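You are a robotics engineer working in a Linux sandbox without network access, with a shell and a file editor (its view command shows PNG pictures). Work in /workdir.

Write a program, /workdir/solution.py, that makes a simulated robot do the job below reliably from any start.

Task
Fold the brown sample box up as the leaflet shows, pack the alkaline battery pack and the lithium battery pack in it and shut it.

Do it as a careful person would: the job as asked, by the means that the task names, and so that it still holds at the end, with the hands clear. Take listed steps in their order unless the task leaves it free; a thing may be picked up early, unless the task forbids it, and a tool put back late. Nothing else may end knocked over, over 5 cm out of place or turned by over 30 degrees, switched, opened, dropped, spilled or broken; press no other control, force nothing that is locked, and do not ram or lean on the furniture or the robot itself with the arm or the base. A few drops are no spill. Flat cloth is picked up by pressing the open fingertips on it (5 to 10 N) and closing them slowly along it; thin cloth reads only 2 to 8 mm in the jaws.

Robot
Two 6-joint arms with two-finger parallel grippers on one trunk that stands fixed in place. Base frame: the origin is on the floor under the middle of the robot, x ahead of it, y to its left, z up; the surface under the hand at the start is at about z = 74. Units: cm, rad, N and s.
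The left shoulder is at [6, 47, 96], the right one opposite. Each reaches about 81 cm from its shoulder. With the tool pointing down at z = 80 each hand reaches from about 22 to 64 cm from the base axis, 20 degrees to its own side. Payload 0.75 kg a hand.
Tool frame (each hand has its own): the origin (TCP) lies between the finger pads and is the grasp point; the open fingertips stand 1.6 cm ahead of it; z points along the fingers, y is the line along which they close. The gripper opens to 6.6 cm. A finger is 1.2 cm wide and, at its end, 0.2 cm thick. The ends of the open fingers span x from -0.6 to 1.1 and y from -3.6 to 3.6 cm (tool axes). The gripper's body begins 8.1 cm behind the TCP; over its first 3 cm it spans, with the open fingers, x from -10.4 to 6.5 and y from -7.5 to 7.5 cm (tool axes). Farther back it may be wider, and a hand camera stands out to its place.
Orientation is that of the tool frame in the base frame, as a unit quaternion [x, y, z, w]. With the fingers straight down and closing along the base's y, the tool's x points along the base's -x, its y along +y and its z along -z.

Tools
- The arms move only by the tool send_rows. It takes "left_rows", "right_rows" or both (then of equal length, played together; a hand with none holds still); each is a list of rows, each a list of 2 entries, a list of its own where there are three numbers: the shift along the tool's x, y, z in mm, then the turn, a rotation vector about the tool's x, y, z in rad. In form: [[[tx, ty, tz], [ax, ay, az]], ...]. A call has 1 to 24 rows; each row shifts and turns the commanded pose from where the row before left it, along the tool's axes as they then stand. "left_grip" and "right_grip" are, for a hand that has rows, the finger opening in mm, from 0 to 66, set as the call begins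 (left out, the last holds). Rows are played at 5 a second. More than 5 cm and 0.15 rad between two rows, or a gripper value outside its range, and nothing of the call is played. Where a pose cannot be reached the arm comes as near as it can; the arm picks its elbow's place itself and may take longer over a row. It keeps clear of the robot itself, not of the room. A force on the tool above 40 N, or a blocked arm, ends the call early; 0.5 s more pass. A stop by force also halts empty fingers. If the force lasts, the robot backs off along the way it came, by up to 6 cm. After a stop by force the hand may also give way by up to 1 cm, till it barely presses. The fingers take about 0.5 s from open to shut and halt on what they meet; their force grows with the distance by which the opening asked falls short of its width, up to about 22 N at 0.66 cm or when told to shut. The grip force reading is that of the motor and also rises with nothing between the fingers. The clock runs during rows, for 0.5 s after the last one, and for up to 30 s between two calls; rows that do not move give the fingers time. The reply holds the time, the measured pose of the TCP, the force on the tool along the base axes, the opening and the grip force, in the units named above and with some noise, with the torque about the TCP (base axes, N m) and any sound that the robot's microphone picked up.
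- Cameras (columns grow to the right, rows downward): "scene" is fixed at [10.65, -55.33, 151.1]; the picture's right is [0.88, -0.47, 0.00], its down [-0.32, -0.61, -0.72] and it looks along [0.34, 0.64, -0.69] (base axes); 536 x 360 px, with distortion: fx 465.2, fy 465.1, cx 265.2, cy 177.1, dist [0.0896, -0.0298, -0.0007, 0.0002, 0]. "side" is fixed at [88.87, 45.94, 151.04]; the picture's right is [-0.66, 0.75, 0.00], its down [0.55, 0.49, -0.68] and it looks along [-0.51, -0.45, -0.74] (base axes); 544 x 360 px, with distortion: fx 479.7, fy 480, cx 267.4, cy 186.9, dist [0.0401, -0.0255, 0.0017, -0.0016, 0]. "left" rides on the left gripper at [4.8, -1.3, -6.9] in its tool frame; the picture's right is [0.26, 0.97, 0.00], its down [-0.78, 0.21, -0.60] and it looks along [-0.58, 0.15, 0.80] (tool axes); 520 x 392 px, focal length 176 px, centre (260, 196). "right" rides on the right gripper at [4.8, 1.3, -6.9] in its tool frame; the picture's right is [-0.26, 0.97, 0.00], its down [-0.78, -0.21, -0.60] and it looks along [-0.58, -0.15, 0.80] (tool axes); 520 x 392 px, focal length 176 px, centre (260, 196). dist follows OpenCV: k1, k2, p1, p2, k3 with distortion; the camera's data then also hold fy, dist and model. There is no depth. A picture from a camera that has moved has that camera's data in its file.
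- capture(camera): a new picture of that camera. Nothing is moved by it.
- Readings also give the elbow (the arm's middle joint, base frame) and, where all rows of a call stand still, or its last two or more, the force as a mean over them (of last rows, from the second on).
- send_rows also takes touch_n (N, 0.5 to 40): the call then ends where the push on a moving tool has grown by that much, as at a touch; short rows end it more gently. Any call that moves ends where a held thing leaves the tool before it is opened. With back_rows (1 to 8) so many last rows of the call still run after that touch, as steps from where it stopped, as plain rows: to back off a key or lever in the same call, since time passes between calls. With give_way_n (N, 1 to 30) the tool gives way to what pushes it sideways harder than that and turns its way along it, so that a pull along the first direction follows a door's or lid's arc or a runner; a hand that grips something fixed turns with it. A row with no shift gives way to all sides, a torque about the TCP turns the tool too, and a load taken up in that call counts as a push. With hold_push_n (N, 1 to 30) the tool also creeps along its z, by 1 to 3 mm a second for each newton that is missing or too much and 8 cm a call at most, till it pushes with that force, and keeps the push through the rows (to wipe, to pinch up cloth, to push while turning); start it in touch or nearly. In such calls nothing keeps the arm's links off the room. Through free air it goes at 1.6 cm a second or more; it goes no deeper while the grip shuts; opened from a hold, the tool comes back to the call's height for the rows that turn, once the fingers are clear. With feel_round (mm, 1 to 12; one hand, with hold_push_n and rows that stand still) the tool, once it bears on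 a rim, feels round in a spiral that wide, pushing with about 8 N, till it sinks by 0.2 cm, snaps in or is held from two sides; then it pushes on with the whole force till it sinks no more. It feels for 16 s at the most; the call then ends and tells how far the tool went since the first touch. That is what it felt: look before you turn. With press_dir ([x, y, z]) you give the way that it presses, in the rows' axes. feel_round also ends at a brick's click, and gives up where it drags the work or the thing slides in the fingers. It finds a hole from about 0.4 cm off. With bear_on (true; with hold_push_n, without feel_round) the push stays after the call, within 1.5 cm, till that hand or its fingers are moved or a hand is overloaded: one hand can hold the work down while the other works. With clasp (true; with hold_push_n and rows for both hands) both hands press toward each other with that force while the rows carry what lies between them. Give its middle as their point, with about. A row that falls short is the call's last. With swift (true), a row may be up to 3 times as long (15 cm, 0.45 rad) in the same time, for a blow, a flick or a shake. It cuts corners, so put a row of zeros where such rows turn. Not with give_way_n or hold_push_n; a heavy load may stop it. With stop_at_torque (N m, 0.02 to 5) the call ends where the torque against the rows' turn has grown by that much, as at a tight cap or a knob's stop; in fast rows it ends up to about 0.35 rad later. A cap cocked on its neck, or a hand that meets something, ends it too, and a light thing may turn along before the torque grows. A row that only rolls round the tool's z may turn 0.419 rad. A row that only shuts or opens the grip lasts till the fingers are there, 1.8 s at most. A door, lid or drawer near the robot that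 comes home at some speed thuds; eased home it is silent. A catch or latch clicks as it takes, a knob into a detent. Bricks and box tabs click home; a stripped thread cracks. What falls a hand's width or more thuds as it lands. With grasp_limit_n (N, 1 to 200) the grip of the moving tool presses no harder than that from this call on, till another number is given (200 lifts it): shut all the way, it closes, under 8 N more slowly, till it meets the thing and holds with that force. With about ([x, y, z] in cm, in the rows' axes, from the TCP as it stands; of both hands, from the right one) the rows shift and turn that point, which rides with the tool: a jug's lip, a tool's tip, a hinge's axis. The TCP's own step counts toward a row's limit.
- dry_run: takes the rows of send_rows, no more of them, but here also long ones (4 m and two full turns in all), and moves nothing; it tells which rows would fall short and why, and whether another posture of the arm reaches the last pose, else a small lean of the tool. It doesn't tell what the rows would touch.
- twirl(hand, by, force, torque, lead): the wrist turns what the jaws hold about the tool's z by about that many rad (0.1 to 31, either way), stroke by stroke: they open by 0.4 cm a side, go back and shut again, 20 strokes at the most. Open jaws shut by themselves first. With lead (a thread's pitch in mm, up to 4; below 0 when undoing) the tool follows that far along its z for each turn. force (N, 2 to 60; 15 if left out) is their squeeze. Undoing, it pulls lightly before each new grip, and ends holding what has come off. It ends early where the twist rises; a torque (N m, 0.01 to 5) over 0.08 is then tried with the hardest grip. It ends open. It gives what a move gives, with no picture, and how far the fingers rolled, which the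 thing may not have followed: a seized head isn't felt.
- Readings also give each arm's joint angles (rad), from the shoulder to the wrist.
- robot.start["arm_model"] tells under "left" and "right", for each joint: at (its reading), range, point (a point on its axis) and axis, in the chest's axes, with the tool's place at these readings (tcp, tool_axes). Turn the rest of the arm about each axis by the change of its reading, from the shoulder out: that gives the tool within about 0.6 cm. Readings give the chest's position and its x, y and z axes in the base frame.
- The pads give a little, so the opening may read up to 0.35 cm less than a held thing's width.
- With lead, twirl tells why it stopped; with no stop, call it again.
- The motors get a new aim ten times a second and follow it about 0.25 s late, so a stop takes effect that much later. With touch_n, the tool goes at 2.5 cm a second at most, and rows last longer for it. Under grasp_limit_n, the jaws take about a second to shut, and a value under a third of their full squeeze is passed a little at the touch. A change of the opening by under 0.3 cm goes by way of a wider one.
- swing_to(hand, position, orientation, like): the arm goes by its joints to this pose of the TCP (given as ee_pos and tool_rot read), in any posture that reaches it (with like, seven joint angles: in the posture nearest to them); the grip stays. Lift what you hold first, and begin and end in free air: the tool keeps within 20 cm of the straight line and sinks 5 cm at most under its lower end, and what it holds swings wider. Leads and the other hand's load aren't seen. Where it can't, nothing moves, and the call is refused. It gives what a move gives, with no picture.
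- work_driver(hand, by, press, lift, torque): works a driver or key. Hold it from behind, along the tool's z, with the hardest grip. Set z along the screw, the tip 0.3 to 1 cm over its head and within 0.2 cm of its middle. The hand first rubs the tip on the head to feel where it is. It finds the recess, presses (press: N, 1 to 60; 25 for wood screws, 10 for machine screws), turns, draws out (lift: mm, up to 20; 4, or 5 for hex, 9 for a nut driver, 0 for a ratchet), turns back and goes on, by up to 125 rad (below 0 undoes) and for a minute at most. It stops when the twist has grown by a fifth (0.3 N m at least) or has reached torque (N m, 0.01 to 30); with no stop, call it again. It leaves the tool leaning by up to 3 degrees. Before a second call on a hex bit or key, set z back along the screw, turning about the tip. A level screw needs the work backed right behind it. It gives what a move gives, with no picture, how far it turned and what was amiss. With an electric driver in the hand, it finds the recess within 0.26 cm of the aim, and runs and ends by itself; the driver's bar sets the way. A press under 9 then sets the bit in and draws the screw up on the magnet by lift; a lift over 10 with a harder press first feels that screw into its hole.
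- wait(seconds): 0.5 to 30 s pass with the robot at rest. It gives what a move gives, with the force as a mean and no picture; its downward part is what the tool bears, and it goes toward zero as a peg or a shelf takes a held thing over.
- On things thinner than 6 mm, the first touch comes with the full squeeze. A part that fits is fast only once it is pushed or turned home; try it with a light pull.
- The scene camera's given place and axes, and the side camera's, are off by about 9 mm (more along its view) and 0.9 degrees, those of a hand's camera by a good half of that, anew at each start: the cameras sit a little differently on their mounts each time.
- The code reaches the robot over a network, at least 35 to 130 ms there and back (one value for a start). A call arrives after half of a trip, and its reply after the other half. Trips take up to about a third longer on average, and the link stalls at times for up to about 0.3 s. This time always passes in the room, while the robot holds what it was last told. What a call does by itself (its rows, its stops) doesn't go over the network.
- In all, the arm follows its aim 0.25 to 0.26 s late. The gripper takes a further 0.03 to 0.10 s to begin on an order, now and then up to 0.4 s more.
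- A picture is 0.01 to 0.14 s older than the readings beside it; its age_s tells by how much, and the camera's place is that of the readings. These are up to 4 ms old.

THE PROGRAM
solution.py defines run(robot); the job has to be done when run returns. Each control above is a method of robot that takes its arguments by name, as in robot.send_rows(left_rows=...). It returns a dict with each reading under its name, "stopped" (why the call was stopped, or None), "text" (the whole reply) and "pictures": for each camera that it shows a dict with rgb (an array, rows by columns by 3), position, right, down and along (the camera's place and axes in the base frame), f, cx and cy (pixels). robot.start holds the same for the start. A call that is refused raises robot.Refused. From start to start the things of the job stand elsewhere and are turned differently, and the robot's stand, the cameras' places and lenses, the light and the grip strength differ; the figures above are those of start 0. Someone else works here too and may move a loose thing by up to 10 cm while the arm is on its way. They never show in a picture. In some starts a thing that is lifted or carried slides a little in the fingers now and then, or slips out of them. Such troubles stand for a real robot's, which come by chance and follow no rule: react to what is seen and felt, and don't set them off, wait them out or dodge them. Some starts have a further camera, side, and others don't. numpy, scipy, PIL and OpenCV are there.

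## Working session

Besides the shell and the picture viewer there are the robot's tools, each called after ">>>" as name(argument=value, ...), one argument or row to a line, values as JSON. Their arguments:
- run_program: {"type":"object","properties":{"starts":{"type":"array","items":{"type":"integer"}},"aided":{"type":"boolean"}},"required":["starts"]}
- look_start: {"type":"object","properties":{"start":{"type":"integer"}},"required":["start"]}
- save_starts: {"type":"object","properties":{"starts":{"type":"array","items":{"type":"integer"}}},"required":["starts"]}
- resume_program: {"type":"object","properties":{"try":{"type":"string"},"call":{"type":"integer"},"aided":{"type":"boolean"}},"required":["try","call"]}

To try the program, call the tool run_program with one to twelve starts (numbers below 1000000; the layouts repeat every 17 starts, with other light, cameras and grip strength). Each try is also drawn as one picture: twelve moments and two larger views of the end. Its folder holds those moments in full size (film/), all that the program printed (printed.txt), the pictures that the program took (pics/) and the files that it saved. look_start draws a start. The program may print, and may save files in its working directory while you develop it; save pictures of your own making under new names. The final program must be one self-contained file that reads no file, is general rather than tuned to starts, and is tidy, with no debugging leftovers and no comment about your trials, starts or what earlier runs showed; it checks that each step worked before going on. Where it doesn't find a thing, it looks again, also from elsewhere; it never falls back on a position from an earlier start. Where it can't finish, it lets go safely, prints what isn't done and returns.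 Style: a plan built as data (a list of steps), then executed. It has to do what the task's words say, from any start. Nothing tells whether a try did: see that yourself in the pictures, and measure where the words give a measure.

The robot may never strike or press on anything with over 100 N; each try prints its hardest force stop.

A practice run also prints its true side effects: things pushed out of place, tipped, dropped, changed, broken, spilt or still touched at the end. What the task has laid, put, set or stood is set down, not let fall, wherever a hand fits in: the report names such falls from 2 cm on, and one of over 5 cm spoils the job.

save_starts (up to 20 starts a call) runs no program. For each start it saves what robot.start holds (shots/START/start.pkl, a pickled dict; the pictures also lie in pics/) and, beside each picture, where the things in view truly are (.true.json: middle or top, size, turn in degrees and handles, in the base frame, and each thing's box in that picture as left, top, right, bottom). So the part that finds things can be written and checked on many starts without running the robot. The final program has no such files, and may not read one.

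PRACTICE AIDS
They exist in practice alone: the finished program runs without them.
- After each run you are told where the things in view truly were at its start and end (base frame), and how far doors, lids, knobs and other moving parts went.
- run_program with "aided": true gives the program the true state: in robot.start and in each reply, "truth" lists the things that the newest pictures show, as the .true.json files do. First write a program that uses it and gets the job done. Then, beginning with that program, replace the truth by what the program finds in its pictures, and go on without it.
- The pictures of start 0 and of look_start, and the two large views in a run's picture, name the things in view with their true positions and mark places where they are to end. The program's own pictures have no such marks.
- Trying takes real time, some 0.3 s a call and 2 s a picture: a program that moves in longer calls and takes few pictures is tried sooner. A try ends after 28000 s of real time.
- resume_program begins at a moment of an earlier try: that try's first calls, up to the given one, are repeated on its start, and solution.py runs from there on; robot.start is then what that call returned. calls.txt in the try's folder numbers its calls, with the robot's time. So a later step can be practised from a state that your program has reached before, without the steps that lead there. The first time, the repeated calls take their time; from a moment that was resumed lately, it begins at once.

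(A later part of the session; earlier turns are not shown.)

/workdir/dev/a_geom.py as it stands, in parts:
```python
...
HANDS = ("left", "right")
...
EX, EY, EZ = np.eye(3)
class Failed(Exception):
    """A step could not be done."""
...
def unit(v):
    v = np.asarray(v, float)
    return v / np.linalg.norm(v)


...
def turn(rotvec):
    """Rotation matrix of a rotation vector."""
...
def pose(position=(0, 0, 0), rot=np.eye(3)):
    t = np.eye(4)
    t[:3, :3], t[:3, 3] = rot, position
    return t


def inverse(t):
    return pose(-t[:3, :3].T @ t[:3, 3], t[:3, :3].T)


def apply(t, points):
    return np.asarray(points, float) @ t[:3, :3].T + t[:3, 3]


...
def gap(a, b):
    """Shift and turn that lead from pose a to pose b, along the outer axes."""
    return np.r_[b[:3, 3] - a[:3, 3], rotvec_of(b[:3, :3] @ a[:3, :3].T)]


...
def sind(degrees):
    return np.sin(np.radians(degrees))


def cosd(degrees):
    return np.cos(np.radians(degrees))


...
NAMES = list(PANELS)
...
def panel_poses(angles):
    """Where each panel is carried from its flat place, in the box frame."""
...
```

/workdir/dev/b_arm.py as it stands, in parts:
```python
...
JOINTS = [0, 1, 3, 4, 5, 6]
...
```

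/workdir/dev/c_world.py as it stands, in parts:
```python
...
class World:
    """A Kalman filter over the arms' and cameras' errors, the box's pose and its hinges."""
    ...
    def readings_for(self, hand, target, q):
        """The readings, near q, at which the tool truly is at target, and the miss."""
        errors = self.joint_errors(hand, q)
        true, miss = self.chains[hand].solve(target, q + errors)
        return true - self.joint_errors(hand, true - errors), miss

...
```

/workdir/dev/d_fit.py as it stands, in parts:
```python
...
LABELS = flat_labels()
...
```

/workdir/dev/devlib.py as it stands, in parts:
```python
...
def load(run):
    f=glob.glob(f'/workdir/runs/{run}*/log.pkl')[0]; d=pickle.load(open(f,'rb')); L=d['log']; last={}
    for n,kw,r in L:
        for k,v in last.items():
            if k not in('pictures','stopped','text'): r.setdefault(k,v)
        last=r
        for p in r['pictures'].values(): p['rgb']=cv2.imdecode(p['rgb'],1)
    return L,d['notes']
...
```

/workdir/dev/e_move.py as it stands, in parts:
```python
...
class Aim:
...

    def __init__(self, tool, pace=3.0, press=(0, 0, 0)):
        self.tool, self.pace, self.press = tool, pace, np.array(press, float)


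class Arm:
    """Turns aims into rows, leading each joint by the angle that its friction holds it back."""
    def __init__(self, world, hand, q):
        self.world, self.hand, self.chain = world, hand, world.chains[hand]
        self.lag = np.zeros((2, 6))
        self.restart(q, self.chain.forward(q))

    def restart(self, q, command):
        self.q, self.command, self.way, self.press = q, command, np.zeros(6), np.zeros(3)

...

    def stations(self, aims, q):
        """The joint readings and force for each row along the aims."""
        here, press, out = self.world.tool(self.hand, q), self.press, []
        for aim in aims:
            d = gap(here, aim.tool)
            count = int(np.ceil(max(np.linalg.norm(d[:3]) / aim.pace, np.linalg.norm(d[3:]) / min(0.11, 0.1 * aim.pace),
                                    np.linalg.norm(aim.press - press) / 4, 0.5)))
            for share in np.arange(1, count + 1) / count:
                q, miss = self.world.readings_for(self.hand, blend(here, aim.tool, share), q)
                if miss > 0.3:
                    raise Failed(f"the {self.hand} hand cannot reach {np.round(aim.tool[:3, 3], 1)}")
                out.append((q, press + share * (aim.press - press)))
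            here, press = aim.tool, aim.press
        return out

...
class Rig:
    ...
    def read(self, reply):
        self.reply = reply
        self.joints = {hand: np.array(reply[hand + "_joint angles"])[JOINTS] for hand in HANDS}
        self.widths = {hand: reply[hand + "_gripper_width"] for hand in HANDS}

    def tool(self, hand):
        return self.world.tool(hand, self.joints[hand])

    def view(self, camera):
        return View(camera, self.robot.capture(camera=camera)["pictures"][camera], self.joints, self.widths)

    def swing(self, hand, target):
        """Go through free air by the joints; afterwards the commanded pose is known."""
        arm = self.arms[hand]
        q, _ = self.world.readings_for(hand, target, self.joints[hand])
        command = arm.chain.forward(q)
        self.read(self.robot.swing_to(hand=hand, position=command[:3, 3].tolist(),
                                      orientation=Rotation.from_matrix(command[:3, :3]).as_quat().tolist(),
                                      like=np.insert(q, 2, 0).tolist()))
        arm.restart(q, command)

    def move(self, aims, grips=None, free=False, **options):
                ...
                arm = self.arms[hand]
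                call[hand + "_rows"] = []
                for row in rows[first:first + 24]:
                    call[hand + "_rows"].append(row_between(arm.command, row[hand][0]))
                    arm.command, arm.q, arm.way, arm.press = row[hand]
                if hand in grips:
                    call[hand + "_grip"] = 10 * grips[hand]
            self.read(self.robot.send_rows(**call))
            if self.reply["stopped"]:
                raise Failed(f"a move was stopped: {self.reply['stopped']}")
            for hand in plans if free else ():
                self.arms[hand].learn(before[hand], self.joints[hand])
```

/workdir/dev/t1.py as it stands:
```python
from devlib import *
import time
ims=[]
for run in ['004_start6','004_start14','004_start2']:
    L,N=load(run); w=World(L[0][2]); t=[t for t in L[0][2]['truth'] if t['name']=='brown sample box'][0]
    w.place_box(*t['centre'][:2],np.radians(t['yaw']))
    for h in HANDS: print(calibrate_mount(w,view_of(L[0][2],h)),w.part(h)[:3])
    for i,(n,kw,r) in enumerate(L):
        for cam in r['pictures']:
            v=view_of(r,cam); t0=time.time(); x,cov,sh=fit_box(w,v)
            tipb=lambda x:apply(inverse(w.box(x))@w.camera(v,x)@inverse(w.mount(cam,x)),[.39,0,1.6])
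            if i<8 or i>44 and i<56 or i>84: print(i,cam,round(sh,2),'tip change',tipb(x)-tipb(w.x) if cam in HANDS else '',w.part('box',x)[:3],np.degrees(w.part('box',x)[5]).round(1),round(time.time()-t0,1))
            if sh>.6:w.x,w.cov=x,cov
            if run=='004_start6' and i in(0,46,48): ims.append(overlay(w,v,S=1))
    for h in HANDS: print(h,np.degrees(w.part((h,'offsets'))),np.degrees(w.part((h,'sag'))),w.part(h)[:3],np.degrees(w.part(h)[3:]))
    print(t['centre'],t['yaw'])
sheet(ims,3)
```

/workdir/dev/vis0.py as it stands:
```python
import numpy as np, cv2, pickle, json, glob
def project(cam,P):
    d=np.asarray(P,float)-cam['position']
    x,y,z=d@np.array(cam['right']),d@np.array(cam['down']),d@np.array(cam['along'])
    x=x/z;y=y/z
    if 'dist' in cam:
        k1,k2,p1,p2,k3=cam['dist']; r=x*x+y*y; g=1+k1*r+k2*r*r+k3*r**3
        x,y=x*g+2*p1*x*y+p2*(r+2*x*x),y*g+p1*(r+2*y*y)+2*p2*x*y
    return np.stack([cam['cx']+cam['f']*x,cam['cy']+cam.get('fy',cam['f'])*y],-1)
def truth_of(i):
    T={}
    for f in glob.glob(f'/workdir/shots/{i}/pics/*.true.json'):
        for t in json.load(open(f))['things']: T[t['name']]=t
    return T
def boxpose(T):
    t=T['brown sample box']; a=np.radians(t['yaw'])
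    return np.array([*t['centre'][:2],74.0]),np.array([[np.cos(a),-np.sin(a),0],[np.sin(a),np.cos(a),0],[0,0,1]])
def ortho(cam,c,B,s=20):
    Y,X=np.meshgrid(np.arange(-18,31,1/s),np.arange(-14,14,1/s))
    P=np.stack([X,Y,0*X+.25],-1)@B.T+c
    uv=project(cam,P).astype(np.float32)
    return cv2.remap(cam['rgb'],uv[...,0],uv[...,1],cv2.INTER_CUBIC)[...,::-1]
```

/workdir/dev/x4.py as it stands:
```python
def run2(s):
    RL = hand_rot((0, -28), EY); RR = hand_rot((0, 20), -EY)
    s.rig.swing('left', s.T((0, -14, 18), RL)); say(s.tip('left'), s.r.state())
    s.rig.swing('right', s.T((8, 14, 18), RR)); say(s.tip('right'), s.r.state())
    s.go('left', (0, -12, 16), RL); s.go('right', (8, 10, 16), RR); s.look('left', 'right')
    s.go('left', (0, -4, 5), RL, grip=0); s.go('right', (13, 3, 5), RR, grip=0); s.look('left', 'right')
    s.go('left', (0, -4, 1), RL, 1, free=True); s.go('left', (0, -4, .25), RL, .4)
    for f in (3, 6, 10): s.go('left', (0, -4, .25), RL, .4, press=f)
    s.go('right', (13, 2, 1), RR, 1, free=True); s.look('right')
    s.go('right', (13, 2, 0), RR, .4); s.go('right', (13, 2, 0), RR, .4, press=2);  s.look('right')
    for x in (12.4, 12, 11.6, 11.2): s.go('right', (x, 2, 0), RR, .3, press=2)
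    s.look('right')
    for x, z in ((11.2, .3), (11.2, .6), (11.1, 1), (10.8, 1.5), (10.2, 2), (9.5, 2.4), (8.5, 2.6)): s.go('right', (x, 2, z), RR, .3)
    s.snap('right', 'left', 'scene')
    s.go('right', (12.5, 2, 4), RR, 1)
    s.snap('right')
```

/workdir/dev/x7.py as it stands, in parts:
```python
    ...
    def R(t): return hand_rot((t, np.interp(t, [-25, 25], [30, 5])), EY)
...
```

```bash
cd /workdir/dev; cat x5.py x6.py x7.py mkmark.py k1.py o1.py mont.py; ls ../runs; ls ../shots/0 ../shots/0/pics; cat ../shots/0/pics/*scene*true.json | head -c 5000
```

```text
def run2(s):
    bx = s.r.truth['']['centre'][0]
    t = LEANS[min(LEANS, key=lambda k: abs(k - bx))]
    say('lean', t)
    RL = hand_rot((-10, -30), EY); RR = hand_rot((t, 0), EY)
    W = 6.0
    fy = W / 2 * np.sign(RR[0, 1])
    s.rig.swing('left', s.T((0, -14, 18), RL))
    s.rig.swing('right', s.T((13, 10, 16), RR, fy))
    s.go('left', (0, -12, 16), RL); s.go('right', (13, 6, 14), RR, fy=fy, grip=W); s.look('left', 'right')
    s.go('left', (-1, -4, 5), RL, grip=0); s.go('right', (13, 3, 5), RR, fy=fy); s.look('left', 'right')
    s.go('left', (-1, -4, 1), RL, 1, free=True); s.go('left', (-1, -4, .4), RL, .4)
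    s.go('left', (-1, -4, .4), RL, .4, press=12)
    B = s.w.box()[:3, :3]
    def mv(pts, pace=.4):
        s.rig.move({'right': [Aim(s.T(p, RR, fy), pace, B @ f) for p, f in pts]})
        say('  to', np.array(pts[-1][0]), np.array(pts[-1][1]), 'tip', s.tip('right', fy), 'F', B.T @ s.rig.reply['right_ft_force'], s.r.state())
    def ang():
        return s.r.fresh.get('right side', {'now': 0})['now']
    for F in (3, 6, 10):
        s.go('right', (12.7, 2, 1), RR, 1, free=True, fy=fy)
        if F == 3: s.look('right')
        mv([((12.7, 2, 0), (0, 0, -1))])
        z0 = s.tip('right', fy)[2]
        mv([((11.9, 2, z0), (-F, 0, -1))])
        for a in (5, 12, 22):
            mv([((8.15 + 3.75 * cosd(a), 2, z0 + 3.75 * sind(a)), (-F * cosd(a), 0, -F * sind(a) + 1))])
        if ang() > 8: break
        mv([((11.9, 2, 3), (0, 0, 0))], 1)
    s.snap('right')
    if ang() > 8:
        for top in (45, 70, 90, 110):
            a0 = ang()
            mv([((8.15 + 2.8 * cosd(a) + .15 * sind(a), 2, z0 + .125 + 2.8 * sind(a) - .15 * cosd(a)), (0, 0, 0)) for a in np.linspace(a0, top, 5)])
            a = top - 45
            mv([((8.15 + 2.8 * cosd(a) + .15 * sind(a), 2, z0 + .125 + 2.8 * sind(a) - .15 * cosd(a)), (0, 0, 0)) for a in np.linspace(top, max(a, 10), 5)])
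        s.snap('right', 'left')
        s.r.wait(seconds=10); say(s.r.state())
LEANS = {43.4: 5, 46.1: 45, 42.9: 22}
def run2(s):
    B = s.w.box()[:3, :3]
    def R(t): return hand_rot((t, 5), EY)
    sg = np.sign(R(0)[0, 1])
    W = 6.5
    XI = 5.9
    s.rig.swing('right', s.T((XI, 10, 16), R(2), -sg * W / 2))
    s.go('right', (XI, 6, 14), R(2), fy=-sg * W / 2, grip=W); s.look('right')
    s.go('right', (XI, 2, 4.6), R(2), fy=-sg * W / 2); s.look('right')
    def ang():
        return s.r.fresh.get('right side', {'now': 0})['now']
    def mv(pts, pace=.4, grip=None, **o):
        s.rig.move({'right': [Aim(s.T(p, R(t), fy), pace, B @ f) for p, t, fy, f in pts]}, None if grip is None else {'right': grip}, **o)
        w = s.rig.widths['right']
        say('  to', np.array(pts[-1][0]), round(pts[-1][1]), 'in', s.tip('right', -sg * w / 2), 'out', s.tip('right', sg * w / 2), 'F', B.T @ s.rig.reply['right_ft_force'], s.rig.reply['right_grasp_force'], ang(), s.r.state()[:34])
    s.go('right', (XI, 2, 1.5), R(2), 1, fy=-sg * W / 2, free=True)
    N = 18
    mv([((XI, 2, .35), 3, -sg * W / 2, (0, 0, 0))])
    mv([((XI, 2, .35), 3, -sg * W / 2, (0, 0, -N))])
    mv([((XI, 2, .35), 3, -sg * 2.9, (0, 0, -N))] * 6, grip=0, grasp_limit_n=15)
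    def pinch(a):
        d = np.array([8.15 - XI + 3.75 * cosd(a), 3.75 * sind(a)])
        return ((XI, 2, .35), 2 - np.degrees(np.arctan2(d[1], d[0])), -sg * (np.linalg.norm(d) - .2) / 2, (0, 0, -N))
    for a in (13, 27):
        mv([pinch(a)])
        if s.rig.widths['right'] < 4: break
    p, t, fy, f = pinch(a)
    here = s.rig.tool('right')
    s.rig.move({'right': [Aim(here, 1), Aim(pose(EZ * 3) @ here, 1)]}, {'right': 6.6}); say(s.r.state())
    W = 6.0; fy = sg * W / 2
    s.go('right', (14, 2, 6), R(10), fy=fy, grip=W)
    s.w.box_may_have_moved(1, .05); s.look('right'); B = s.w.box()[:3, :3]
    RL = hand_rot((0, -32), EY)
    s.rig.swing('left', s.T((0, -14, 18), RL)); s.go('left', (0, -12, 16), RL); s.look('left')
    s.go('left', (-1, -5, 5), RL, grip=0); s.look('left')
    s.go('left', (-1, -5, 1.5), RL, 1, free=True); s.go('left', (-1, -5, .5), RL, .4)
    s.go('left', (-1, -5, .5), RL, .4, press=15)
    t = 25
    s.go('right', (13, 2, 4), R(t), 2, fy=fy); s.look('right')
    s.go('right', (13, 2, 1), R(t), 2, fy=fy)
    mv([((12.7, 2, .2), t, fy, (0, 0, -1))])
    z0 = s.tip('right', fy)[2]
    mv([((11.7, 2, z0), t, fy, (-3, 0, 0))])
    def arc(a, r, f): return ((8.15 + r * cosd(a) + .15 * sind(a), 2, .125 + r * sind(a) - .15 * cosd(a)), t, fy, (-f * sind(a + 20), 0, f * cosd(a + 20)))
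    s.mark('under')
    for a, r in ((15, 3.3), (25, 3.1), (35, 3), (50, 2.8)): mv([arc(a, r, 6)])
    s.w.box_may_have_moved(.5, .03); s.look('right')
    for top, hold, t2 in ((60, 0, 25), (90, 0, 25), (90, 10, 25), (120, 0, 10), (150, 0, -5), (170, 0, -15)):
        a0 = max(ang(), 5)
        path = []
        for a in np.linspace(a0, top, 6):
            t = np.interp(a, [70, 170], [25, -15]); path.append(arc(a, 2.8, 6))
        mv(path, .6)
        if hold: s.r.wait(seconds=hold); say(s.r.state())
        path = []
        for a in np.linspace(top - 10, max(top * .2, 10), 6):
            t = np.interp(a, [70, 170], [25, -15]); path.append(arc(a, 3, 0))
        mv(path, .6)
        s.r.wait(seconds=3); say(s.r.state())
    s.snap('right', 'left')
    s.r.wait(seconds=20); say(s.r.state())
def run2(s):
    def R(t): return hand_rot((t, np.interp(t, [-25, 25], [30, 5])), EY)
    sg = np.sign(R(0)[0, 1]); fy = sg * 3
    s.w.box_may_have_moved(.5, .03); s.look('right')
    B = s.w.box()[:3, :3]
    def ang():
        return s.r.fresh.get('right side', {'now': 0})['now']
    def mv(pts, pace=.4, grip=None, **o):
        s.rig.move({'right': [Aim(s.T(p, R(t), fy), pace, B @ f) for p, t, fy, f in pts]}, None if grip is None else {'right': grip}, **o)
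        say('  to', np.array(pts[-1][0]), round(pts[-1][1]), 'out', s.tip('right', fy), 'F', B.T @ s.rig.reply['right_ft_force'], ang(), s.r.state()[:34])
    def arc(a, r, f): return ((8.15 + r * cosd(a) + .15 * sind(a), 2, .125 + r * sind(a) - .15 * cosd(a)), np.interp(a, [70, 170], [25, -20]), fy, (-f * sind(a + 20), 0, f * cosd(a + 20)))
    for top, hold in ((135, 0), (135, 5), (135, 15), (135, 30)):
        a0 = max(ang(), 5)
        mv([arc(a, 2.9, 5) for a in np.linspace(a0, top, 5)], 1)
        if hold: s.r.wait(seconds=hold); say(s.r.state())
        mv([arc(a, 3, 0) for a in np.linspace(top - 10, 50, 4)], 1)
    s.snap('right', 'left')
    s.r.wait(seconds=20); say(s.r.state())
from devlib import *
import base64
d=pickle.load(open(glob.glob(f'/workdir/runs/{sys.argv[1]}*/log.pkl')[0],'rb')); N=d['notes']; key=sys.argv[2]
if ('mark',key) in N: m=N['mark',key]
else:
    L,N=load(sys.argv[1]); k=int(key); st=dict(L[0][2]); w=World(st)
    st['pictures']={c:{a:v for a,v in p.items() if a!='rgb'} for c,p in st['pictures'].items()}
    cmd={h:w.chains[h].forward(np.array(st[h+'_joint angles'])[JOINTS]) for h in HANDS}; T={}
    for n,kw,r in L[:k+1]:
        T.update({t['name'].replace('brown sample box', '').strip(): t for t in r.get('truth', [])})
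        if n=='swing_to': cmd[kw['hand']]=pose(kw['position'],Rotation.from_quat(kw['orientation']).as_matrix())
        if n=='send_rows':
            for h in HANDS:
                for a,b in kw.get(h+'_rows',[]): cmd[h]=cmd[h]@pose(np.array(a)/10,turn(np.array(b)))
    x,cov=N[max(i for i in N if isinstance(i,int) and i<=k)]
    m={'start':st,'x':x,'cov':cov,'call':k,'truth':T}
    for h in HANDS: m[h]={'command':cmd[h]}
print('RESUME = %r'%base64.b64encode(pickle.dumps(m))); print('resume at call',m['call'],file=sys.stderr)
from devlib import *
exec(open('xlib.py').read().split('class X')[0])
st=pickle.load(open('../shots/6/start.pkl','rb')); w=World(st)
for h in HANDS:
    c=w.chains[h]; print(h,np.degrees(c.low).round(),np.degrees(c.high).round(),np.degrees(np.array(st[h+'_joint angles'])[JOINTS]).round(), c.points[1])
c=w.chains['right']; q=np.array(st['right_joint angles'])[JOINTS]
B=pose((43.6,-1.8,74),turn(EZ*np.radians(-175)))
for cam in (-EY,EY):
  q=np.array(st['right_joint angles'])[JOINTS]
  for t in (0,10,20,30,45,58):
    R=hand_rot((t,0),cam); T=B@pose(np.array([13,2,4])-R@[.39,3*np.sign(R[0,1]),1.6],R)
    q,m=c.solve(T,q); print(cam[1],t,np.degrees(q).round(),round(m,2))
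from devlib import *
import json
def truth(s):
    T={}
    for f in glob.glob(f'../shots/{s}/pics/*.true.json'):
        d=json.load(open(f)); d=d if isinstance(d,list) else d.get('things',d)
        T.update({t['name']:t for t in d})
    return T
def views(s):
    st=pickle.load(open(f'../shots/{s}/start.pkl','rb')); return st,{c:view_of(st,c) for c in st['pictures']}
if __name__=='__main__':
    ims=[]
    for s in range(17):
        st,V=views(s); w=World(st); T=truth(s)
        gx,gy=np.meshgrid(np.arange(80,0,-1/3),np.arange(65,-65,-1/3),indexing='ij'); P=np.stack([gx,gy,gx*0+74],-1)
        out=np.zeros(gx.shape+(3,),np.uint8)
        for c in ('scene','side'):
            if c not in V: continue
            v=V[c]; pc=apply(inverse(w.camera(v)),P); px=v.pixels(pc).astype(np.float32); ok=v.inside(px)&(np.abs(pc[...,0]/pc[...,2])<.8)
            im=cv2.remap(v.lens['rgb'][...,::-1].copy(),px[...,0],px[...,1],1); out[ok]=np.maximum(out,im)[ok]
        for x in (20,40,60): cv2.line(out,(0,(80-x)*3),(390,(80-x)*3),(0,255,0),1)
        for y in (-40,0,40): cv2.line(out,((65-y)*3,0),((65-y)*3,240),(0,255,0),1)
        cv2.putText(out,str(s),(3,15),0,.6,(0,255,255),2); ims.append(out)
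        l=T.get('box leaflet'); print(s,T['brown sample box']['centre'][:2],l and (l['centre'],l['yaw']),[ (t['centre'][:2]) for n,t in T.items() if 'battery' in n])
    sheet(ims[:16],4)
import sys,cv2,numpy as np,glob,os
# usage: mont.py run scale cols names...
run=glob.glob(f'/workdir/runs/{sys.argv[1]}*')[0]; sc=float(sys.argv[2]); cols=int(sys.argv[3])
names=sys.argv[4:] or sorted(os.path.basename(f)[:-4] for f in glob.glob(run+'/pics/*.png') if not os.path.basename(f).startswith('000'))
ims=[]
for n in names:
    for f in sorted(glob.glob(f'{run}/pics/{n}*.png') or glob.glob(f'{run}/{n}*.png')):
        im=cv2.imread(f); c=np.zeros((392,560,3),np.uint8); h,w=min(392,im.shape[0]),min(560,im.shape[1]); c[:h,:w]=im[:h,:w]
        c=cv2.resize(c,None,fx=sc,fy=sc,interpolation=cv2.INTER_CUBIC if sc>1 else cv2.INTER_AREA)
        c=(255*(c/255.)**0.8).astype(np.uint8)
        cv2.putText(c,os.path.basename(f)[:-4],(4,14),0,.5,(0,255,255),1); ims.append(c)
while len(ims)%cols: ims.append(np.zeros_like(ims[0]))
cv2.imwrite('/workdir/v/a.png',np.vstack([np.hstack(ims[i:i+cols]) for i in range(0,len(ims),cols)]))
002_start1
003_start6
004_start14
004_start2
004_start6
005_start6
006_start13
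006_start2
006_start6
007_start6
008_start6
009_start6
010_start6
011_start6
012_start6
013_start6
014_start6
../shots/0:
pics
start.pkl

../shots/0/pics:
000_left.json
000_left.png
000_left.true.json
000_right.json
000_right.png
000_right.true.json
000_scene.json
000_scene.png
000_scene.true.json
000_side.json
000_side.png
000_side.true.json
{"time_s": 0.0, "things": [{"name": "brown sample box", "centre": [48.7, -0.5, 74.1], "size": [16.3, 15.3, 0.3], "yaw": -163.0, "tilt": 0, "foot_top_z": [74.0, 74.3], "box": [260, 187, 348, 266]}, {"name": "alkaline battery pack", "centre": [38.2, 23.4, 74.9], "size": [10.8, 5.0, 1.9], "yaw": -89.0, "tilt": 0, "foot_top_z": [74.0, 75.9], "box": [190, 152, 210, 178]}, {"name": "brown sample box inside", "top": [48.7, -0.7, 74.3], "size": [13.6, 11.6], "yaw": -163.0}, {"name": "lithium battery pack", "centre": [55.3, 24.2, 74.9], "size": [10.8, 5.0, 1.9], "yaw": -143.0, "tilt": 0, "foot_top_z": [74.0, 75.9], "box": [263, 132, 286, 144]}, {"name": "brown sample box right side", "centre": [39.1, -3.4, 74.1], "moves": "turns", "axis": [-0.29, 0.96, 0.0], "pivot": [40.9, -2.9, 74.1], "now": 0.0, "shut_open": [90.0, 0.0], "box": [259, 243, 296, 276]}, {"name": "brown sample box right back ear", "centre": [41.9, -12.5, 74.1], "handles": [[42.7, -13.8, 74.1]], "moves": "turns", "axis": [-0.96, -0.29, 0.0], "pivot": [41.2, -10.5, 74.1], "now": 0.0, "shut_open": [90.0, 0.0], "box": [285, 265, 312, 286]}, {"name": "brown sample box right front ear", "centre": [36.3, 5.8, 74.1], "handles": [[36.2, 7.5, 74.1]], "moves": "turns", "axis": [0.96, 0.29, 0.0], "pivot": [36.9, 3.6, 74.1], "now": 0.0, "shut_open": [90.0, 0.0]}, {"name": "brown sample box inner wall", "centre": [44.7, 12.7, 74.1], "handles": [[44.4, 13.7, 74.1]], "moves": "turns", "axis":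 [0.96, 0.29, 0.0], "pivot": [45.2, 11.0, 74.1], "now": 0.0, "shut_open": [90.0, 0.0], "box": [246, 173, 281, 199]}, {"name": "yellow t-shirt", "centre": [66.5, 47.0, 75.1], "corners": [[55.6, 56.3, 75.4], [55.4, 37.1, 75.0], [77.8, 36.4, 74.9], [77.7, 57.1, 74.7]], "top_z": 77.2, "own_corners": [[78.5, 49.4, 75.3], [78.3, 42.8, 74.9], [69.7, 40.0, 74.9], [69.8, 54.2, 75.1]], "lies_open": 0.27, "neck": [79.0, 47.2, 74.8], "box": [281, 66, 300, 92]}, {"name": "brown sample box right lid wing", "centre": [45.4, -21.1, 74.1], "handles": [[45.0, -22.1, 74.1]], "moves": "turns", "axis": [-0.29, 0.96, 0.0], "pivot": [46.7, -20.5, 74.1], "now": 0.0, "shut_open": [90.0, 0.0], "box": [314, 277, 371, 328]}, {"name": "brown sample box back wall", "centre": [51.4, -9.6, 74.1], "moves": "turns", "axis": [-0.96, -0.29, 0.0], "pivot": [50.9, -7.9, 74.1], "now": -0.0, "shut_open": [90.0, 0.0], "box": [297, 222, 362, 277]}, {"name": "brown sample box wall top", "centre": [45.3, 10.7, 74.1], "moves": "turns", "axis": [0.96, 0.29, 0.0], "pivot": [45.4, 10.3, 74.1], "now": 0.0, "shut_open": [90.0, 0.0], "box": [251, 178, 282, 201]}, {"name": "brown sample box left front ear", "centre": [55.5, 11.6, 74.1], "handles": [[54.2, 12.9, 74.1]], "moves": "turns", "axis": [0.96, 0.29, 0.0], "pivot": [56.2, 9.4, 74.1], "now": 0.0, "shut_open": [90.0, 0.0], "box": [282, 172, 306, 187]}, {"name": "brown sample box front wall", "centre": [45.9, 8.6, 74.1], "moves": "turns", "axis": [0.96, 0.29, 0.0], "pivot": [46.5, 6.8, 74.1], "now": -0.0, "shut_open": [90.0, 0.0], "box": [253, 179, 295, 212]}, {"name": "brown sample box lid", "centre": [54.1, -18.3, 74.1], "moves": "turns", "axis": [-0.96, -0.29, 0.0], "pivot": [52.0, -11.4, 74.1], "now": -0.0, "shut_open": [90.0, 0.0], "box": [313, 232, 421, 324]}, {"name":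 "brown sample box left side", "centre": [58.3, 2.4, 74.1], "moves": "turns", "axis": [0.29, -0.96, 0.0], "pivot": [56.5, 1.8, 74.1], "now": 0.0, "shut_open": [90.0, 0.0], "box": [296, 180, 357, 221]}]}
```

View /workdir/start0/pics/000_scene.png

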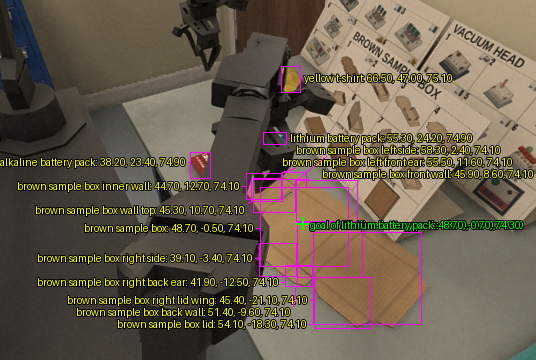

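```bash
cd /workdir; ls v pics; ls runs/002_start1 runs/002_start1/pics runs/003_start6/pics; cat runs/014_start6/log.txt | tail -30; cat runs/014_start6/printed.txt | tail
```

```text
pics:

v:
a.png
all_left_0.png
all_left_1.png
all_right_0.png
all_right_1.png
all_scene_0.png
all_scene_1.png
all_side_0.png
all_side_1.png
ortho.png
s0_left.png
s0_right.png
s0_scene.png
s0_side.png
runs/002_start1:
calls.txt
film
film.png
pics
printed.txt
solution.py

runs/002_start1/pics:
000_left.json
000_left.png
000_right.json
000_right.png
000_scene.json
000_scene.png
000_side.json
000_side.png
005_right.json
005_right.png
006_side.json
006_side.png
008_right.json
008_right.png
010_right.json
010_right.png
014_right.json
014_right.png

runs/003_start6/pics:
000_left.json
000_left.png
000_right.json
000_right.png
000_scene.json
000_scene.png
000_side.json
000_side.png
004_left.json
004_left.png
005_right.json
005_right.png
021_right.json
021_right.png
022_scene.json
022_scene.png
023_side.json
023_side.png
031_right.json
031_right.png
037_right.json
037_right.png
038_scene.json
038_scene.png
039_side.json
039_side.png
  look right 0.93 [ 0.5   0.18 -0.01] [44.22 -1.14 -0.07] -173.3
  to [6.21 2.   2.28] -4 out [6.47 1.86 2.07] F [13.22  5.4   6.59] 132.5 #34 t=46 box [44.4, -1.3, 74.1] -1
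  to [10.19  2.    2.33] 25 out [10.4   2.24  1.96] F [-7.69 -9.77 -5.69] 66.8 #35 t=49 box [44.4, -1.3, 74.1] -1
  to [6.21 2.   2.28] -4 out [6.27 2.06 2.14] F [15.24  7.98  9.29] 135.5 #36 t=51 box [44.4, -1.3, 74.1] -1
#37 t=57 box [44.4, -1.3, 74.1] -174.0/0 | rbe=-7 rfe=-7 rs=138
  to [10.19  2.    2.33] 25 out [10.41  2.14  2.03] F [-7.48 -8.79 -4.99] 80.2 #38 t=60 box [44.3, -1.3, 74.1] -1
  to [6.21 2.   2.28] -4 out [6.38 2.21 1.99] F [13.87 10.06  8.39] 135.4 #39 t=62 box [44.3, -1.3, 74.1] -1
#40 t=78 box [44.3, -1.3, 74.1] -173.0/0 | rbe=-7 rfe=-7 rs=138
  to [10.19  2.    2.33] 25 out [10.48  2.2   2.02] F [-7.54 -9.29 -5.29] 81.5 #41 t=80 box [44.3, -1.3, 74.1] -1
  to [6.21 2.   2.28] -4 out [6.35 2.24 2.04] F [13.91  8.64  8.59] 135.4 #42 t=83 box [44.3, -1.3, 74.1] -1
#43 t=114 box [44.3, -1.3, 74.1] -173.0/0 | rbe=-10 rfe=-10 rs=139
  to [10.19  2.    2.33] 25 out [10.39  2.07  2.07] F [-8.07 -8.72 -5.39] 82.8 #44 t=116 box [44.3, -1.3, 74.1] -
#47 t=137 box [44.3, -1.3, 74.1] -173.0/0 | rs=83
```

View /workdir/start0/pics/000_side.png

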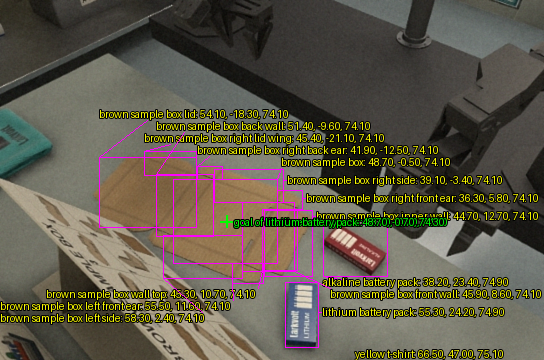

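```bash
cd /workdir/dev; python3 mont.py 002 1.3 2 005_right 008_right 010_right 014_right; cat ../runs/002_start1/printed.txt | head -c 1500
```

```text
['Refused', 'start']
dict_keys(['stopped', 'text', 'clock', 'left_ee_pos', 'left_tool_rot', 'left_ft_force', 'left_ft_torque', 'left_gripper_width', 'left_grasp_force', 'left_joint angles', 'left_elbow', 'right_ee_pos', 'right_tool_rot', 'right_ft_force', 'right_ft_torque', 'right_gripper_width', 'right_grasp_force', 'right_joint angles', 'right_elbow', 'chest position', 'chest axes', 'truth', 'pictures', 'arm_model'])
left cmd [ 30.  35. 105.] err [-0.    0.   -0.32] rot [-0.23  0.8   0.11] F [8.3, -4.4, 4.6] w 6.59 None []
clock: 3.0
left_ee_pos: [30.0, 35.0, 104.68]
left_tool_rot: [-0.001, 1.0, -0.002, -0.007]
left_ft_force: [8.3, -4.4, 4.6]
left_ft_torque: [0.16, 0.21, 0.01]
left_gripper_width: 6.59
left_grasp_force: 0.1
left_joint angles: [0.457, -0.29, 0.0, 1.922, 0.009, 1.522, 0.457]
left_elbow: [3.4, 48.3, 126.39]
right_ee_pos: [42.6, -23.98, 97.03]
right_tool_rot: [-0.001, 1.0, -0.004, -0.005]
right_ft_force: [-2.2, -2.1, -1.4]
right_ft_torque: [0.12, -0.2, 0.0]
right_gripper_width: 6.59
right_grasp_force: 0.1
right_joint angles: [0.562, 0.284, 0.0, 1.492, 0.0, 1.381, 0.56]
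right_elbow: [18.02, -39.48, 123.1]
left joints allow a turn about the tool's z of: [3.491, -2.618]
chest position: [-0.0, 0.01, 95.99]
chest axes: [[1.0, 0.0, 0.0], [0.0, 1.0, 0.0], [0.0, 0.0, 1.0]]
dict_keys(['stopped', 'text', 'clock', 'left_ee_pos', 'left_tool_rot', 'left_ft_force', 'left_ft_torque', 'left_gripper_width', 'left_grasp_force', 'left_joint angles', 'left_elbow', 'right_ee_pos', '
```

View /workdir/v/a.png

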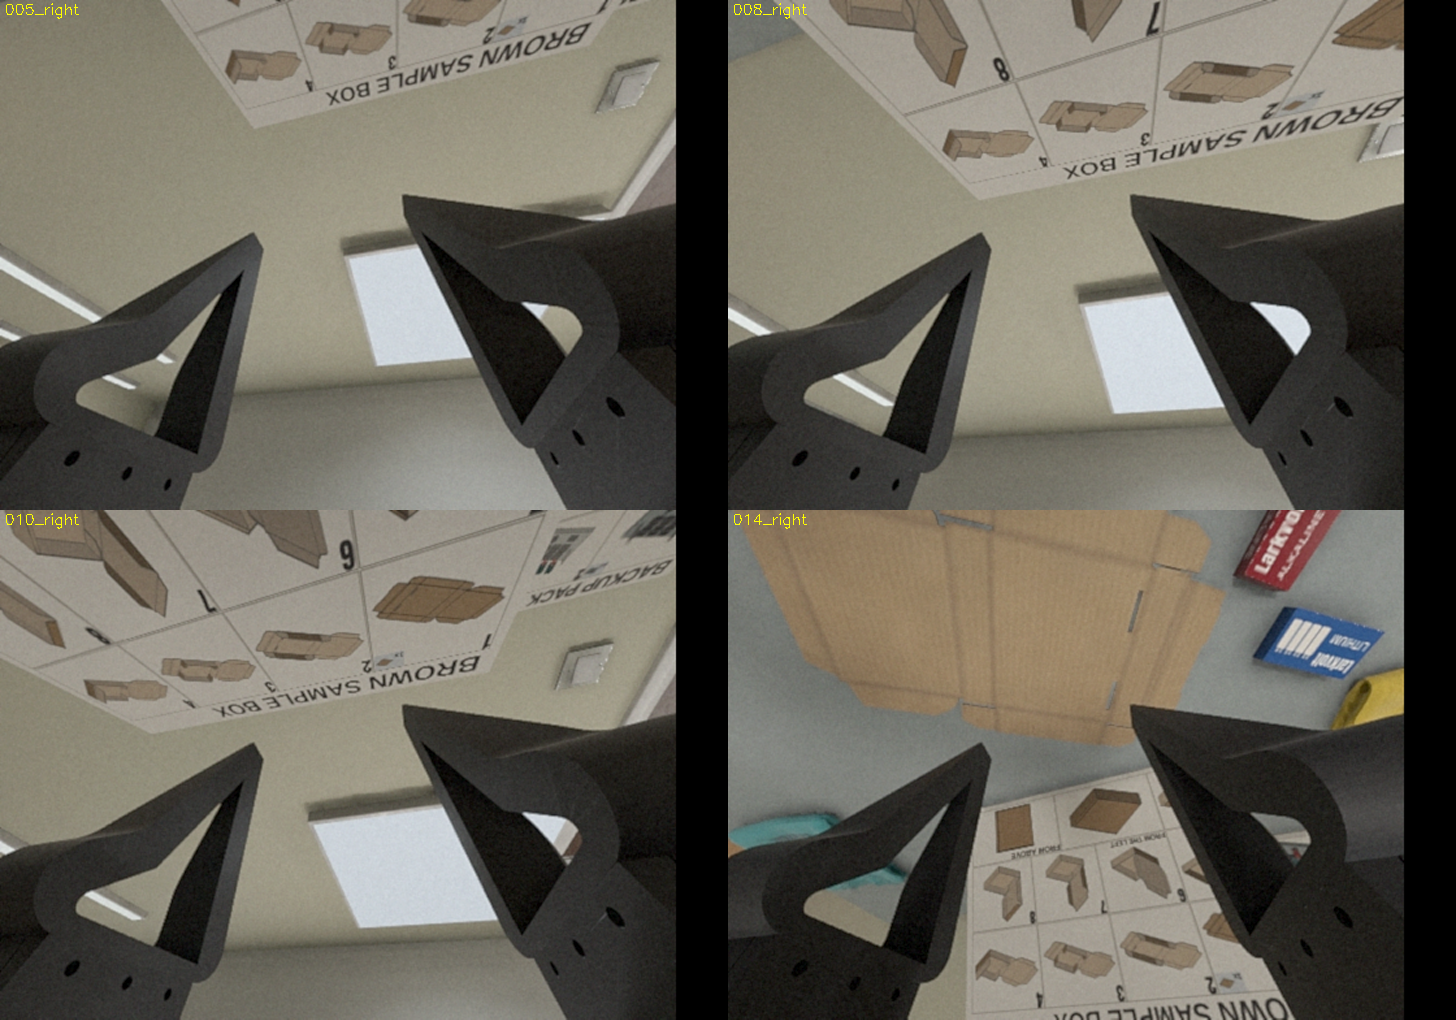

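```bash
cd /workdir/dev; mkdir -p old; mv an?.py e?.py flatfit.py ff.pkl kin.py lib?.py t1.py vis0.py x4.py k1.py old/ 2>/dev/null
cat > clear.py <<'EOF'
from devlib import *
def spheres(hand, T, w, joints=None):
    s = 1 if hand == 'right' else -1
    S = []
    for k in (1, -1):
        S += [(0.25, k*(w/2+.1), 1.2, .5), (0.2, k*(w/2+.55), -.3, 1.0), (0, k*(w/2+1), -2.5, 1.6), (0, k*(w/2+1.4), -5, 2.2)]
    S += [(0, y, -10, 2.6) for y in (-5.2, -2.6, 0, 2.6, 5.2)] + [(-5, 0, -11, 2.6), (-8.1, 0, -10, 2.6), (4.6, 1.3*s, -8.7, 2.5), (0, 0, -13.5, 3.5), (0, 0, -17, 3.3), (0,0,-20.5,3.2)]
    S = np.array(S); P = apply(T, S[:, :3]); r = S[:, 3]
    if joints is not None:
        f = np.linspace(joints[4], joints[2], 7)[1:]; P = np.vstack([P, f]); r = np.r_[r, [3.2]*6]
    return P, r
LAB = ['tip','f1','f2','f3']*2 + ['rail']*5 + ['br1','br2','cam','body','body','wrist'] + ['arm']*6
def between(a, b):
    d = np.linalg.norm(a[0][:, None] - b[0], axis=2) - a[1][:, None] - b[1]
    i, j = np.unravel_index(d.argmin(), d.shape); return d.min(), LAB[i] + '-' + LAB[j]
gy, gx = np.nonzero(LABELS[::10, ::10] >= 0); FLAT = np.c_[gx/2-14, gy/2-18, gx*0+.125]; FLATL = LABELS[::10, ::10][gy, gx]
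def cloud(angles, root='floor'):
    P = panel_poses(angles); back = inverse(P[root]); out = FLAT.copy()
    for i, n in enumerate(NAMES): out[FLATL == i] = apply(back @ P[n], FLAT[FLATL == i])
    return out
def to_box(a, C, skip=('tip', 'f1')):
    keep = np.array([l not in skip for l in LAB[:len(a[1])]]); P, r = a[0][keep], a[1][keep]
    d = np.linalg.norm(P[:, None] - C, axis=2) - r[:, None] - .125; i, j = np.unravel_index(d.argmin(), d.shape)
    t = P[:, 2] - r; L = np.array(LAB[:len(a[1])])[keep]
    return (d.min(), L[i] + '-' + str(NAMES[FLATL[j]])) if d.min() < t.min() else (t.min(), L[t.argmin()] + '-table')
EOF
cat > k2.py <<'EOF'
from clear import *
def rot(camera, back, over=(0,0,0)):
    x=unit(camera); R=np.column_stack([x,np.cross(-EZ,x),-EZ])
    return turn(np.radians(np.cross(EZ,over)))@turn(np.radians(np.cross(EZ,-back*x)))@R
def T(p,R,fy=0):
    return pose(np.array(p)+EZ*.75*abs(R[2,0])-R@[.15,fy,1.6],R)
def path(h0,out,L,top,R,w,ov):
    fy=w/2*np.sign(R[:,1]@out); e=lambda a:cosd(a)*out+sind(a)*EZ
    return [(a,T(h0+(L*e(a)-(ov if a>10 else 0)*e(max(a,80))),R,fy)) for a in (0,40,90,top)]
# sides: worker left, holder right
for w in (3,):
  for mu in (0,10,20,25):
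    for cam in (EY,-EY):
      res=[]
      Pw=path(np.array([8.15,-1.5,0]),EX,3.75,135,rot(cam,mu*cam[1],10*EX),w,1)
      for hb in (25,30,35,40,45):
        for hc in (EY,-EY):
          for yh in (1.5,):
            Th=T((1,yh,.25),rot(hc,-hb*hc[1])); a=spheres('right',Th,5)
            d=min(between(spheres('left',t,w),a) for _,t in Pw); g=min(to_box(a,cloud({('side',1):k,('side',-1):82})) for k,_ in Pw)
            res.append((round(min(d[0],g[0]),1),hb,hc[1],d[1],round(d[0],1),str(g[1]),round(g[0],1)))
      gw=min(to_box(spheres('left',t,w),cloud({('side',1):k})) for k,t in Pw)
      print(w,mu,cam[1],round(gw[0],1),gw[1],[tuple(map(str,r)) for r in sorted(res)[::-1][:2]])
EOF
python3 k2.py
```

```text
3 0 1.0 1.8 f2-('side', 1) [('0.2', '35', '-1.0', 'cam-cam', '0.7', "f2-('side', 1)", '0.2'), ('0.1', '40', '-1.0', 'cam-cam', '0.9', "f2-('side', 1)", '0.1')]
3 0 -1.0 1.8 f2-('side', 1) [('0.1', '45', '1.0', 'rail-br2', '0.1', "f2-('side', 1)", '0.1'), ('-0.0', '45', '-1.0', 'br2-rail', '0.5', "f2-('side', 1)", '-0.0')]
3 10 1.0 1.8 f2-('side', 1) [('0.4', '25', '-1.0', 'cam-rail', '0.9', "f2-('side', 1)", '0.4'), ('0.3', '30', '-1.0', 'cam-cam', '1.1', "f2-('side', 1)", '0.3')]
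3 10 -1.0 1.9 f2-('side', 1) [('0.2', '40', '1.0', 'rail-br2', '0.8', "f2-('side', 1)", '0.2'), ('0.2', '35', '-1.0', 'br2-rail', '1.0', "f2-('side', 1)", '0.2')]
3 20 1.0 1.7 f2-('side', 1) [('0.4', '25', '-1.0', 'cam-cam', '1.6', "f2-('side', 1)", '0.4'), ('0.3', '30', '-1.0', 'cam-cam', '2.0', "f2-('side', 1)", '0.3')]
3 20 -1.0 1.8 f2-('side', 1) [('0.4', '35', '1.0', 'br2-br2', '1.1', "f2-('side', 1)", '0.4'), ('0.4', '25', '-1.0', 'br2-rail', '1.4', "f2-('side', 1)", '0.4')]
3 25 1.0 1.7 f2-('side', 1) [('0.4', '35', '1.0', 'cam-br2', '0.5', "f2-('side', 1)", '0.4'), ('0.4', '25', '-1.0', 'cam-cam', '2.1', "f2-('side', 1)", '0.4')]
3 25 -1.0 1.8 f2-('side', 1) [('0.5', '30', '1.0', 'br2-br2', '1.2', "f2-('side', 1)", '0.5'), ('0.4', '35', '1.0', 'br2-br2', '1.1', "f2-('side', 1)", '0.4')]
```

```bash
cd /workdir/dev; python3 - <<'EOF'
import re
s=open('e_move.py').read()
s=s.replace('''    def __init__(self, tool, pace=3.0, press=(0, 0, 0)):
        self.tool, self.pace, self.press = tool, pace, np.array(press, float)
''','''    def __init__(self, tool, pace=3.0, press=(0, 0, 0), by_joints=False):
        self.tool, self.pace, self.press, self.by_joints = tool, pace, np.array(press, float), by_joints
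''')
s=s.replace('''    def stations(self, aims, q):
        """The joint readings and force for each row along the aims."""
        here, press, out = self.world.tool(self.hand, q), self.press, []
        for aim in aims:
            d = gap(here, aim.tool)
''','''    def posture(self, tool):
        """The readings for a tool pose, with the elbow up and the wrist bent down, and the miss."""
        heading = np.arctan2(*(tool[:2, 3] - self.chain.points[0, :2])[::-1])
        roll = (heading - np.arctan2(*-tool[1::-1, 0]) + np.pi) % (2 * np.pi) - np.pi
        return self.world.readings_for(self.hand, tool, np.array([heading, 0.3, 1.2, 0, 1.4, np.clip(roll, -2.6, 2.6)]))

    def stations(self, aims, q):
        """The joint readings and force for each row along the aims."""
        here, press, out = self.world.tool(self.hand, q), self.press, []
        for aim in aims:
            d = gap(here, aim.tool)
            if aim.by_joints:
                goal, miss = self.posture(aim.tool)
                if miss > 0.3:
                    raise Failed(f"the {self.hand} hand cannot reach {np.round(aim.tool[:3, 3], 1)}")
                count = int(max(np.linalg.norm(d[:3]) / aim.pace, np.abs(goal - q).max() / 0.125)) + 1
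                out += [(p, aim.press) for p in np.linspace(q, goal, count + 1)[1:]]
                here, press, q = aim.tool, aim.press, goal
                continue
''')
s=s.replace('''            if self.reply["stopped"]:
                raise''','''            if self.reply["stopped"]:
                for hand in plans:
                    self.arms[hand].restart(self.joints[hand], self.measured(hand))
                raise''')
s=s.replace('''    def view(self, camera):''','''    def measured(self, hand):
        return pose(self.reply[hand + "_ee_pos"], Rotation.from_quat(self.reply[hand + "_tool_rot"]).as_matrix())

    def wait(self, seconds):
        self.read(self.robot.wait(seconds=seconds))

    def view(self, camera):''')
s=s.replace('''        q, _ = self.world.readings_for(hand, target, self.joints[hand])
        command''','''        q, _ = arm.posture(target)
        command''')
open('e_move.py','w').write(s)
EOF
cat > k3.py <<'EOF'
from devlib import *
st=pickle.load(open('../shots/0/start.pkl','rb')); w=World(st)
for h in HANDS:
    q=np.array(st[h+'_joint angles'])[JOINTS]; a=Arm(w,h,q); T=w.tool(h,q)
    for r in (0,1,-1,2,-2):
        t=T@pose((0,0,0),turn(r*EZ)); heading = np.arctan2(*(t[:2, 3] - a.chain.points[0, :2])[::-1]); roll = (heading - np.arctan2(*-t[1::-1, 0]) + np.pi) % (2 * np.pi) - np.pi
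        print(h,r,q,a.posture(t),heading,roll)
EOF
python3 k3.py; grep -n "stopped\|measured one" -r ../runs/0*/log.txt | head -5; python3 - <<'EOF'
import json,glob
for s in (1,5,9):
    T={}
    for f in glob.glob(f'/workdir/shots/{s}/pics/*.true.json'):
        T.update({t['name']:t for t in json.load(open(f))['things']})
    for n,t in T.items():
        if 'sample box ' not in n or 'flap' in n: print(s,{k:v for k,v in t.items() if k in('name','centre','size','yaw','tilt','handles','foot_top_z')})
EOF
```

```text
left 0 [ 0.27  0.17  1.65 -0.    1.34  0.27] (array([ 0.27,  0.17,  1.65, -0.  ,  1.34,  0.27]), np.float64(0.002485084530835384)) -0.27259347434299547 -0.2732222599854497
left 1 [ 0.27  0.17  1.65 -0.    1.34  0.27] (array([ 0.27,  0.17,  1.65, -0.  ,  1.34, -0.73]), np.float64(0.0033238254688079216)) -0.27259347434299547 0.7268375638477318
left -1 [ 0.27  0.17  1.65 -0.    1.34  0.27] (array([ 0.27,  0.17,  1.65, -0.  ,  1.34,  1.27]), np.float64(0.0001598398049205025)) -0.27259347434299547 -1.2732011557498526
left 2 [ 0.27  0.17  1.65 -0.    1.34  0.27] (array([ 0.27,  0.17,  1.65, -0.  ,  1.34,  2.99]), np.float64(31.247230694572043)) -0.27259347434299547 1.7268088765423926
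left -2 [ 0.27  0.17  1.65 -0.    1.34  0.27] (array([ 0.27,  0.17,  1.65, -0.  ,  1.34, -2.99]), np.float64(20.275322447290968)) -0.27259347434299547 -2.27315889725101
right 0 [0.93 0.44 1.05 0.   1.67 0.93] (array([0.93, 0.44, 1.05, 0.  , 1.66, 0.93]), np.float64(0.002335933349117641)) 0.9341859845071144 0.9325427471596264
right 1 [0.93 0.44 1.05 0.   1.67 0.93] (array([0.93, 0.44, 1.05, 0.  , 1.66, 1.93]), np.float64(0.0023078571564076017)) 0.9341859845071144 1.9324498097387668
right -1 [0.93 0.44 1.05 0.   1.67 0.93] (array([ 0.93,  0.44,  1.05, -0.  ,  1.67, -0.07]), np.float64(0.002348407567935282)) 0.9341859845071144 -0.06751218180698526
right 2 [0.93 0.44 1.05 0.   1.67 0.93] (array([ 0.93,  0.44,  1.05, -0.  ,  1.66,  2.93]), np.float64(6.415202206264528e-05)) 0.9341859845071144 2.9324722307309834
right -2 [0.93 0.44 1.05 0.   1.67 0.93] (array([ 0.93,  0.44,  1.05, -0.  ,  1.66, -1.07]), np.float64(0.002333376942514111)) 0.9341859845071144 -1.067559402642127
../runs/008_start6/log.txt:32:    raise Failed(f"a move was stopped: {self.reply['stopped']}")
../runs/008_start6/log.txt:33:<run_path>.Failed: a move was stopped: stopped in row 2 (right hand): the force on the tool passed its limit at 40 N (the readings are from after the stop); the commanded pose is now the measured one
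../runs/009_start6/log.txt:31:    raise Failed(f"a move was stopped: {self.reply['stopped']}")
../runs/009_start6/log.txt:32:<run_path>.Failed: a move was stopped: stopped in row 2 (right hand): the force on the tool passed its limit at 40 N (the readings are from after the stop); the commanded pose is now the measured one
../runs/013_start6/log.txt:29:    raise Failed(f"a move was stopped: {self.reply['stopped']}")
1 {'name': 'brown sample box', 'centre': [39.4, -12.5, 74.1], 'size': [16.3, 15.3, 0.3], 'yaw': 158.0, 'tilt': 0, 'foot_top_z': [74.0, 74.3]}
1 {'name': 'alkaline battery pack', 'centre': [33.2, 9.8, 74.9], 'size': [10.8, 5.0, 1.9], 'yaw': 153.0, 'tilt': 0, 'foot_top_z': [74.0, 75.9]}
1 {'name': 'lithium battery pack', 'centre': [45.1, 14.9, 74.9], 'size': [10.8, 5.0, 1.9], 'yaw': -114.0, 'tilt': 0, 'foot_top_z': [74.0, 75.9]}
1 {'name': 'brown sample box lid flap', 'centre': [29.4, -37.7, 74.1], 'handles': [[29.1, -38.3, 74.1]]}
1 {'name': 'box leaflet', 'centre': [69.4, -13.0, 87.3], 'size': [42.0, 19.3, 26.5], 'yaw': -85.0, 'tilt': 0, 'foot_top_z': [74.0, 100.5]}
5 {'name': 'brown sample box', 'centre': [33.8, -14.9, 74.1], 'size': [16.3, 15.3, 0.3], 'yaw': 1.0, 'tilt': 0, 'foot_top_z': [74.0, 74.3]}
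5 {'name': 'alkaline battery pack', 'centre': [31.4, 23.9, 74.9], 'size': [10.8, 5.0, 1.9], 'yaw': -98.0, 'tilt': 0, 'foot_top_z': [74.0, 75.9]}
5 {'name': 'lithium battery pack', 'centre': [45.2, 20.2, 74.9], 'size': [10.8, 5.0, 1.9], 'yaw': -84.0, 'tilt': 0, 'foot_top_z': [74.0, 75.9]}
5 {'name': 'brown sample box lid flap', 'centre': [33.4, 12.2, 74.1], 'handles': [[33.4, 12.8, 74.1]]}
9 {'name': 'brown sample box', 'centre': [43.9, -8.9, 74.1], 'size': [16.3, 15.3, 0.3], 'yaw': 159.0, 'tilt': 0, 'foot_top_z': [74.0, 74.3]}
9 {'name': 'alkaline battery pack', 'centre': [45.5, 14.5, 74.9], 'size': [10.8, 5.0, 1.9], 'yaw': -46.0, 'tilt': 0, 'foot_top_z': [74.0, 75.9]}
9 {'name': 'lithium battery pack', 'centre': [58.8, 21.2, 74.9], 'size': [10.8, 5.0, 1.9], 'yaw': 162.0, 'tilt': 0, 'foot_top_z': [74.0, 75.9]}
9 {'name': 'brown sample box lid flap', 'centre': [34.3, -34.2, 74.1], 'handles': [[34.0, -34.9, 74.1]]}
```

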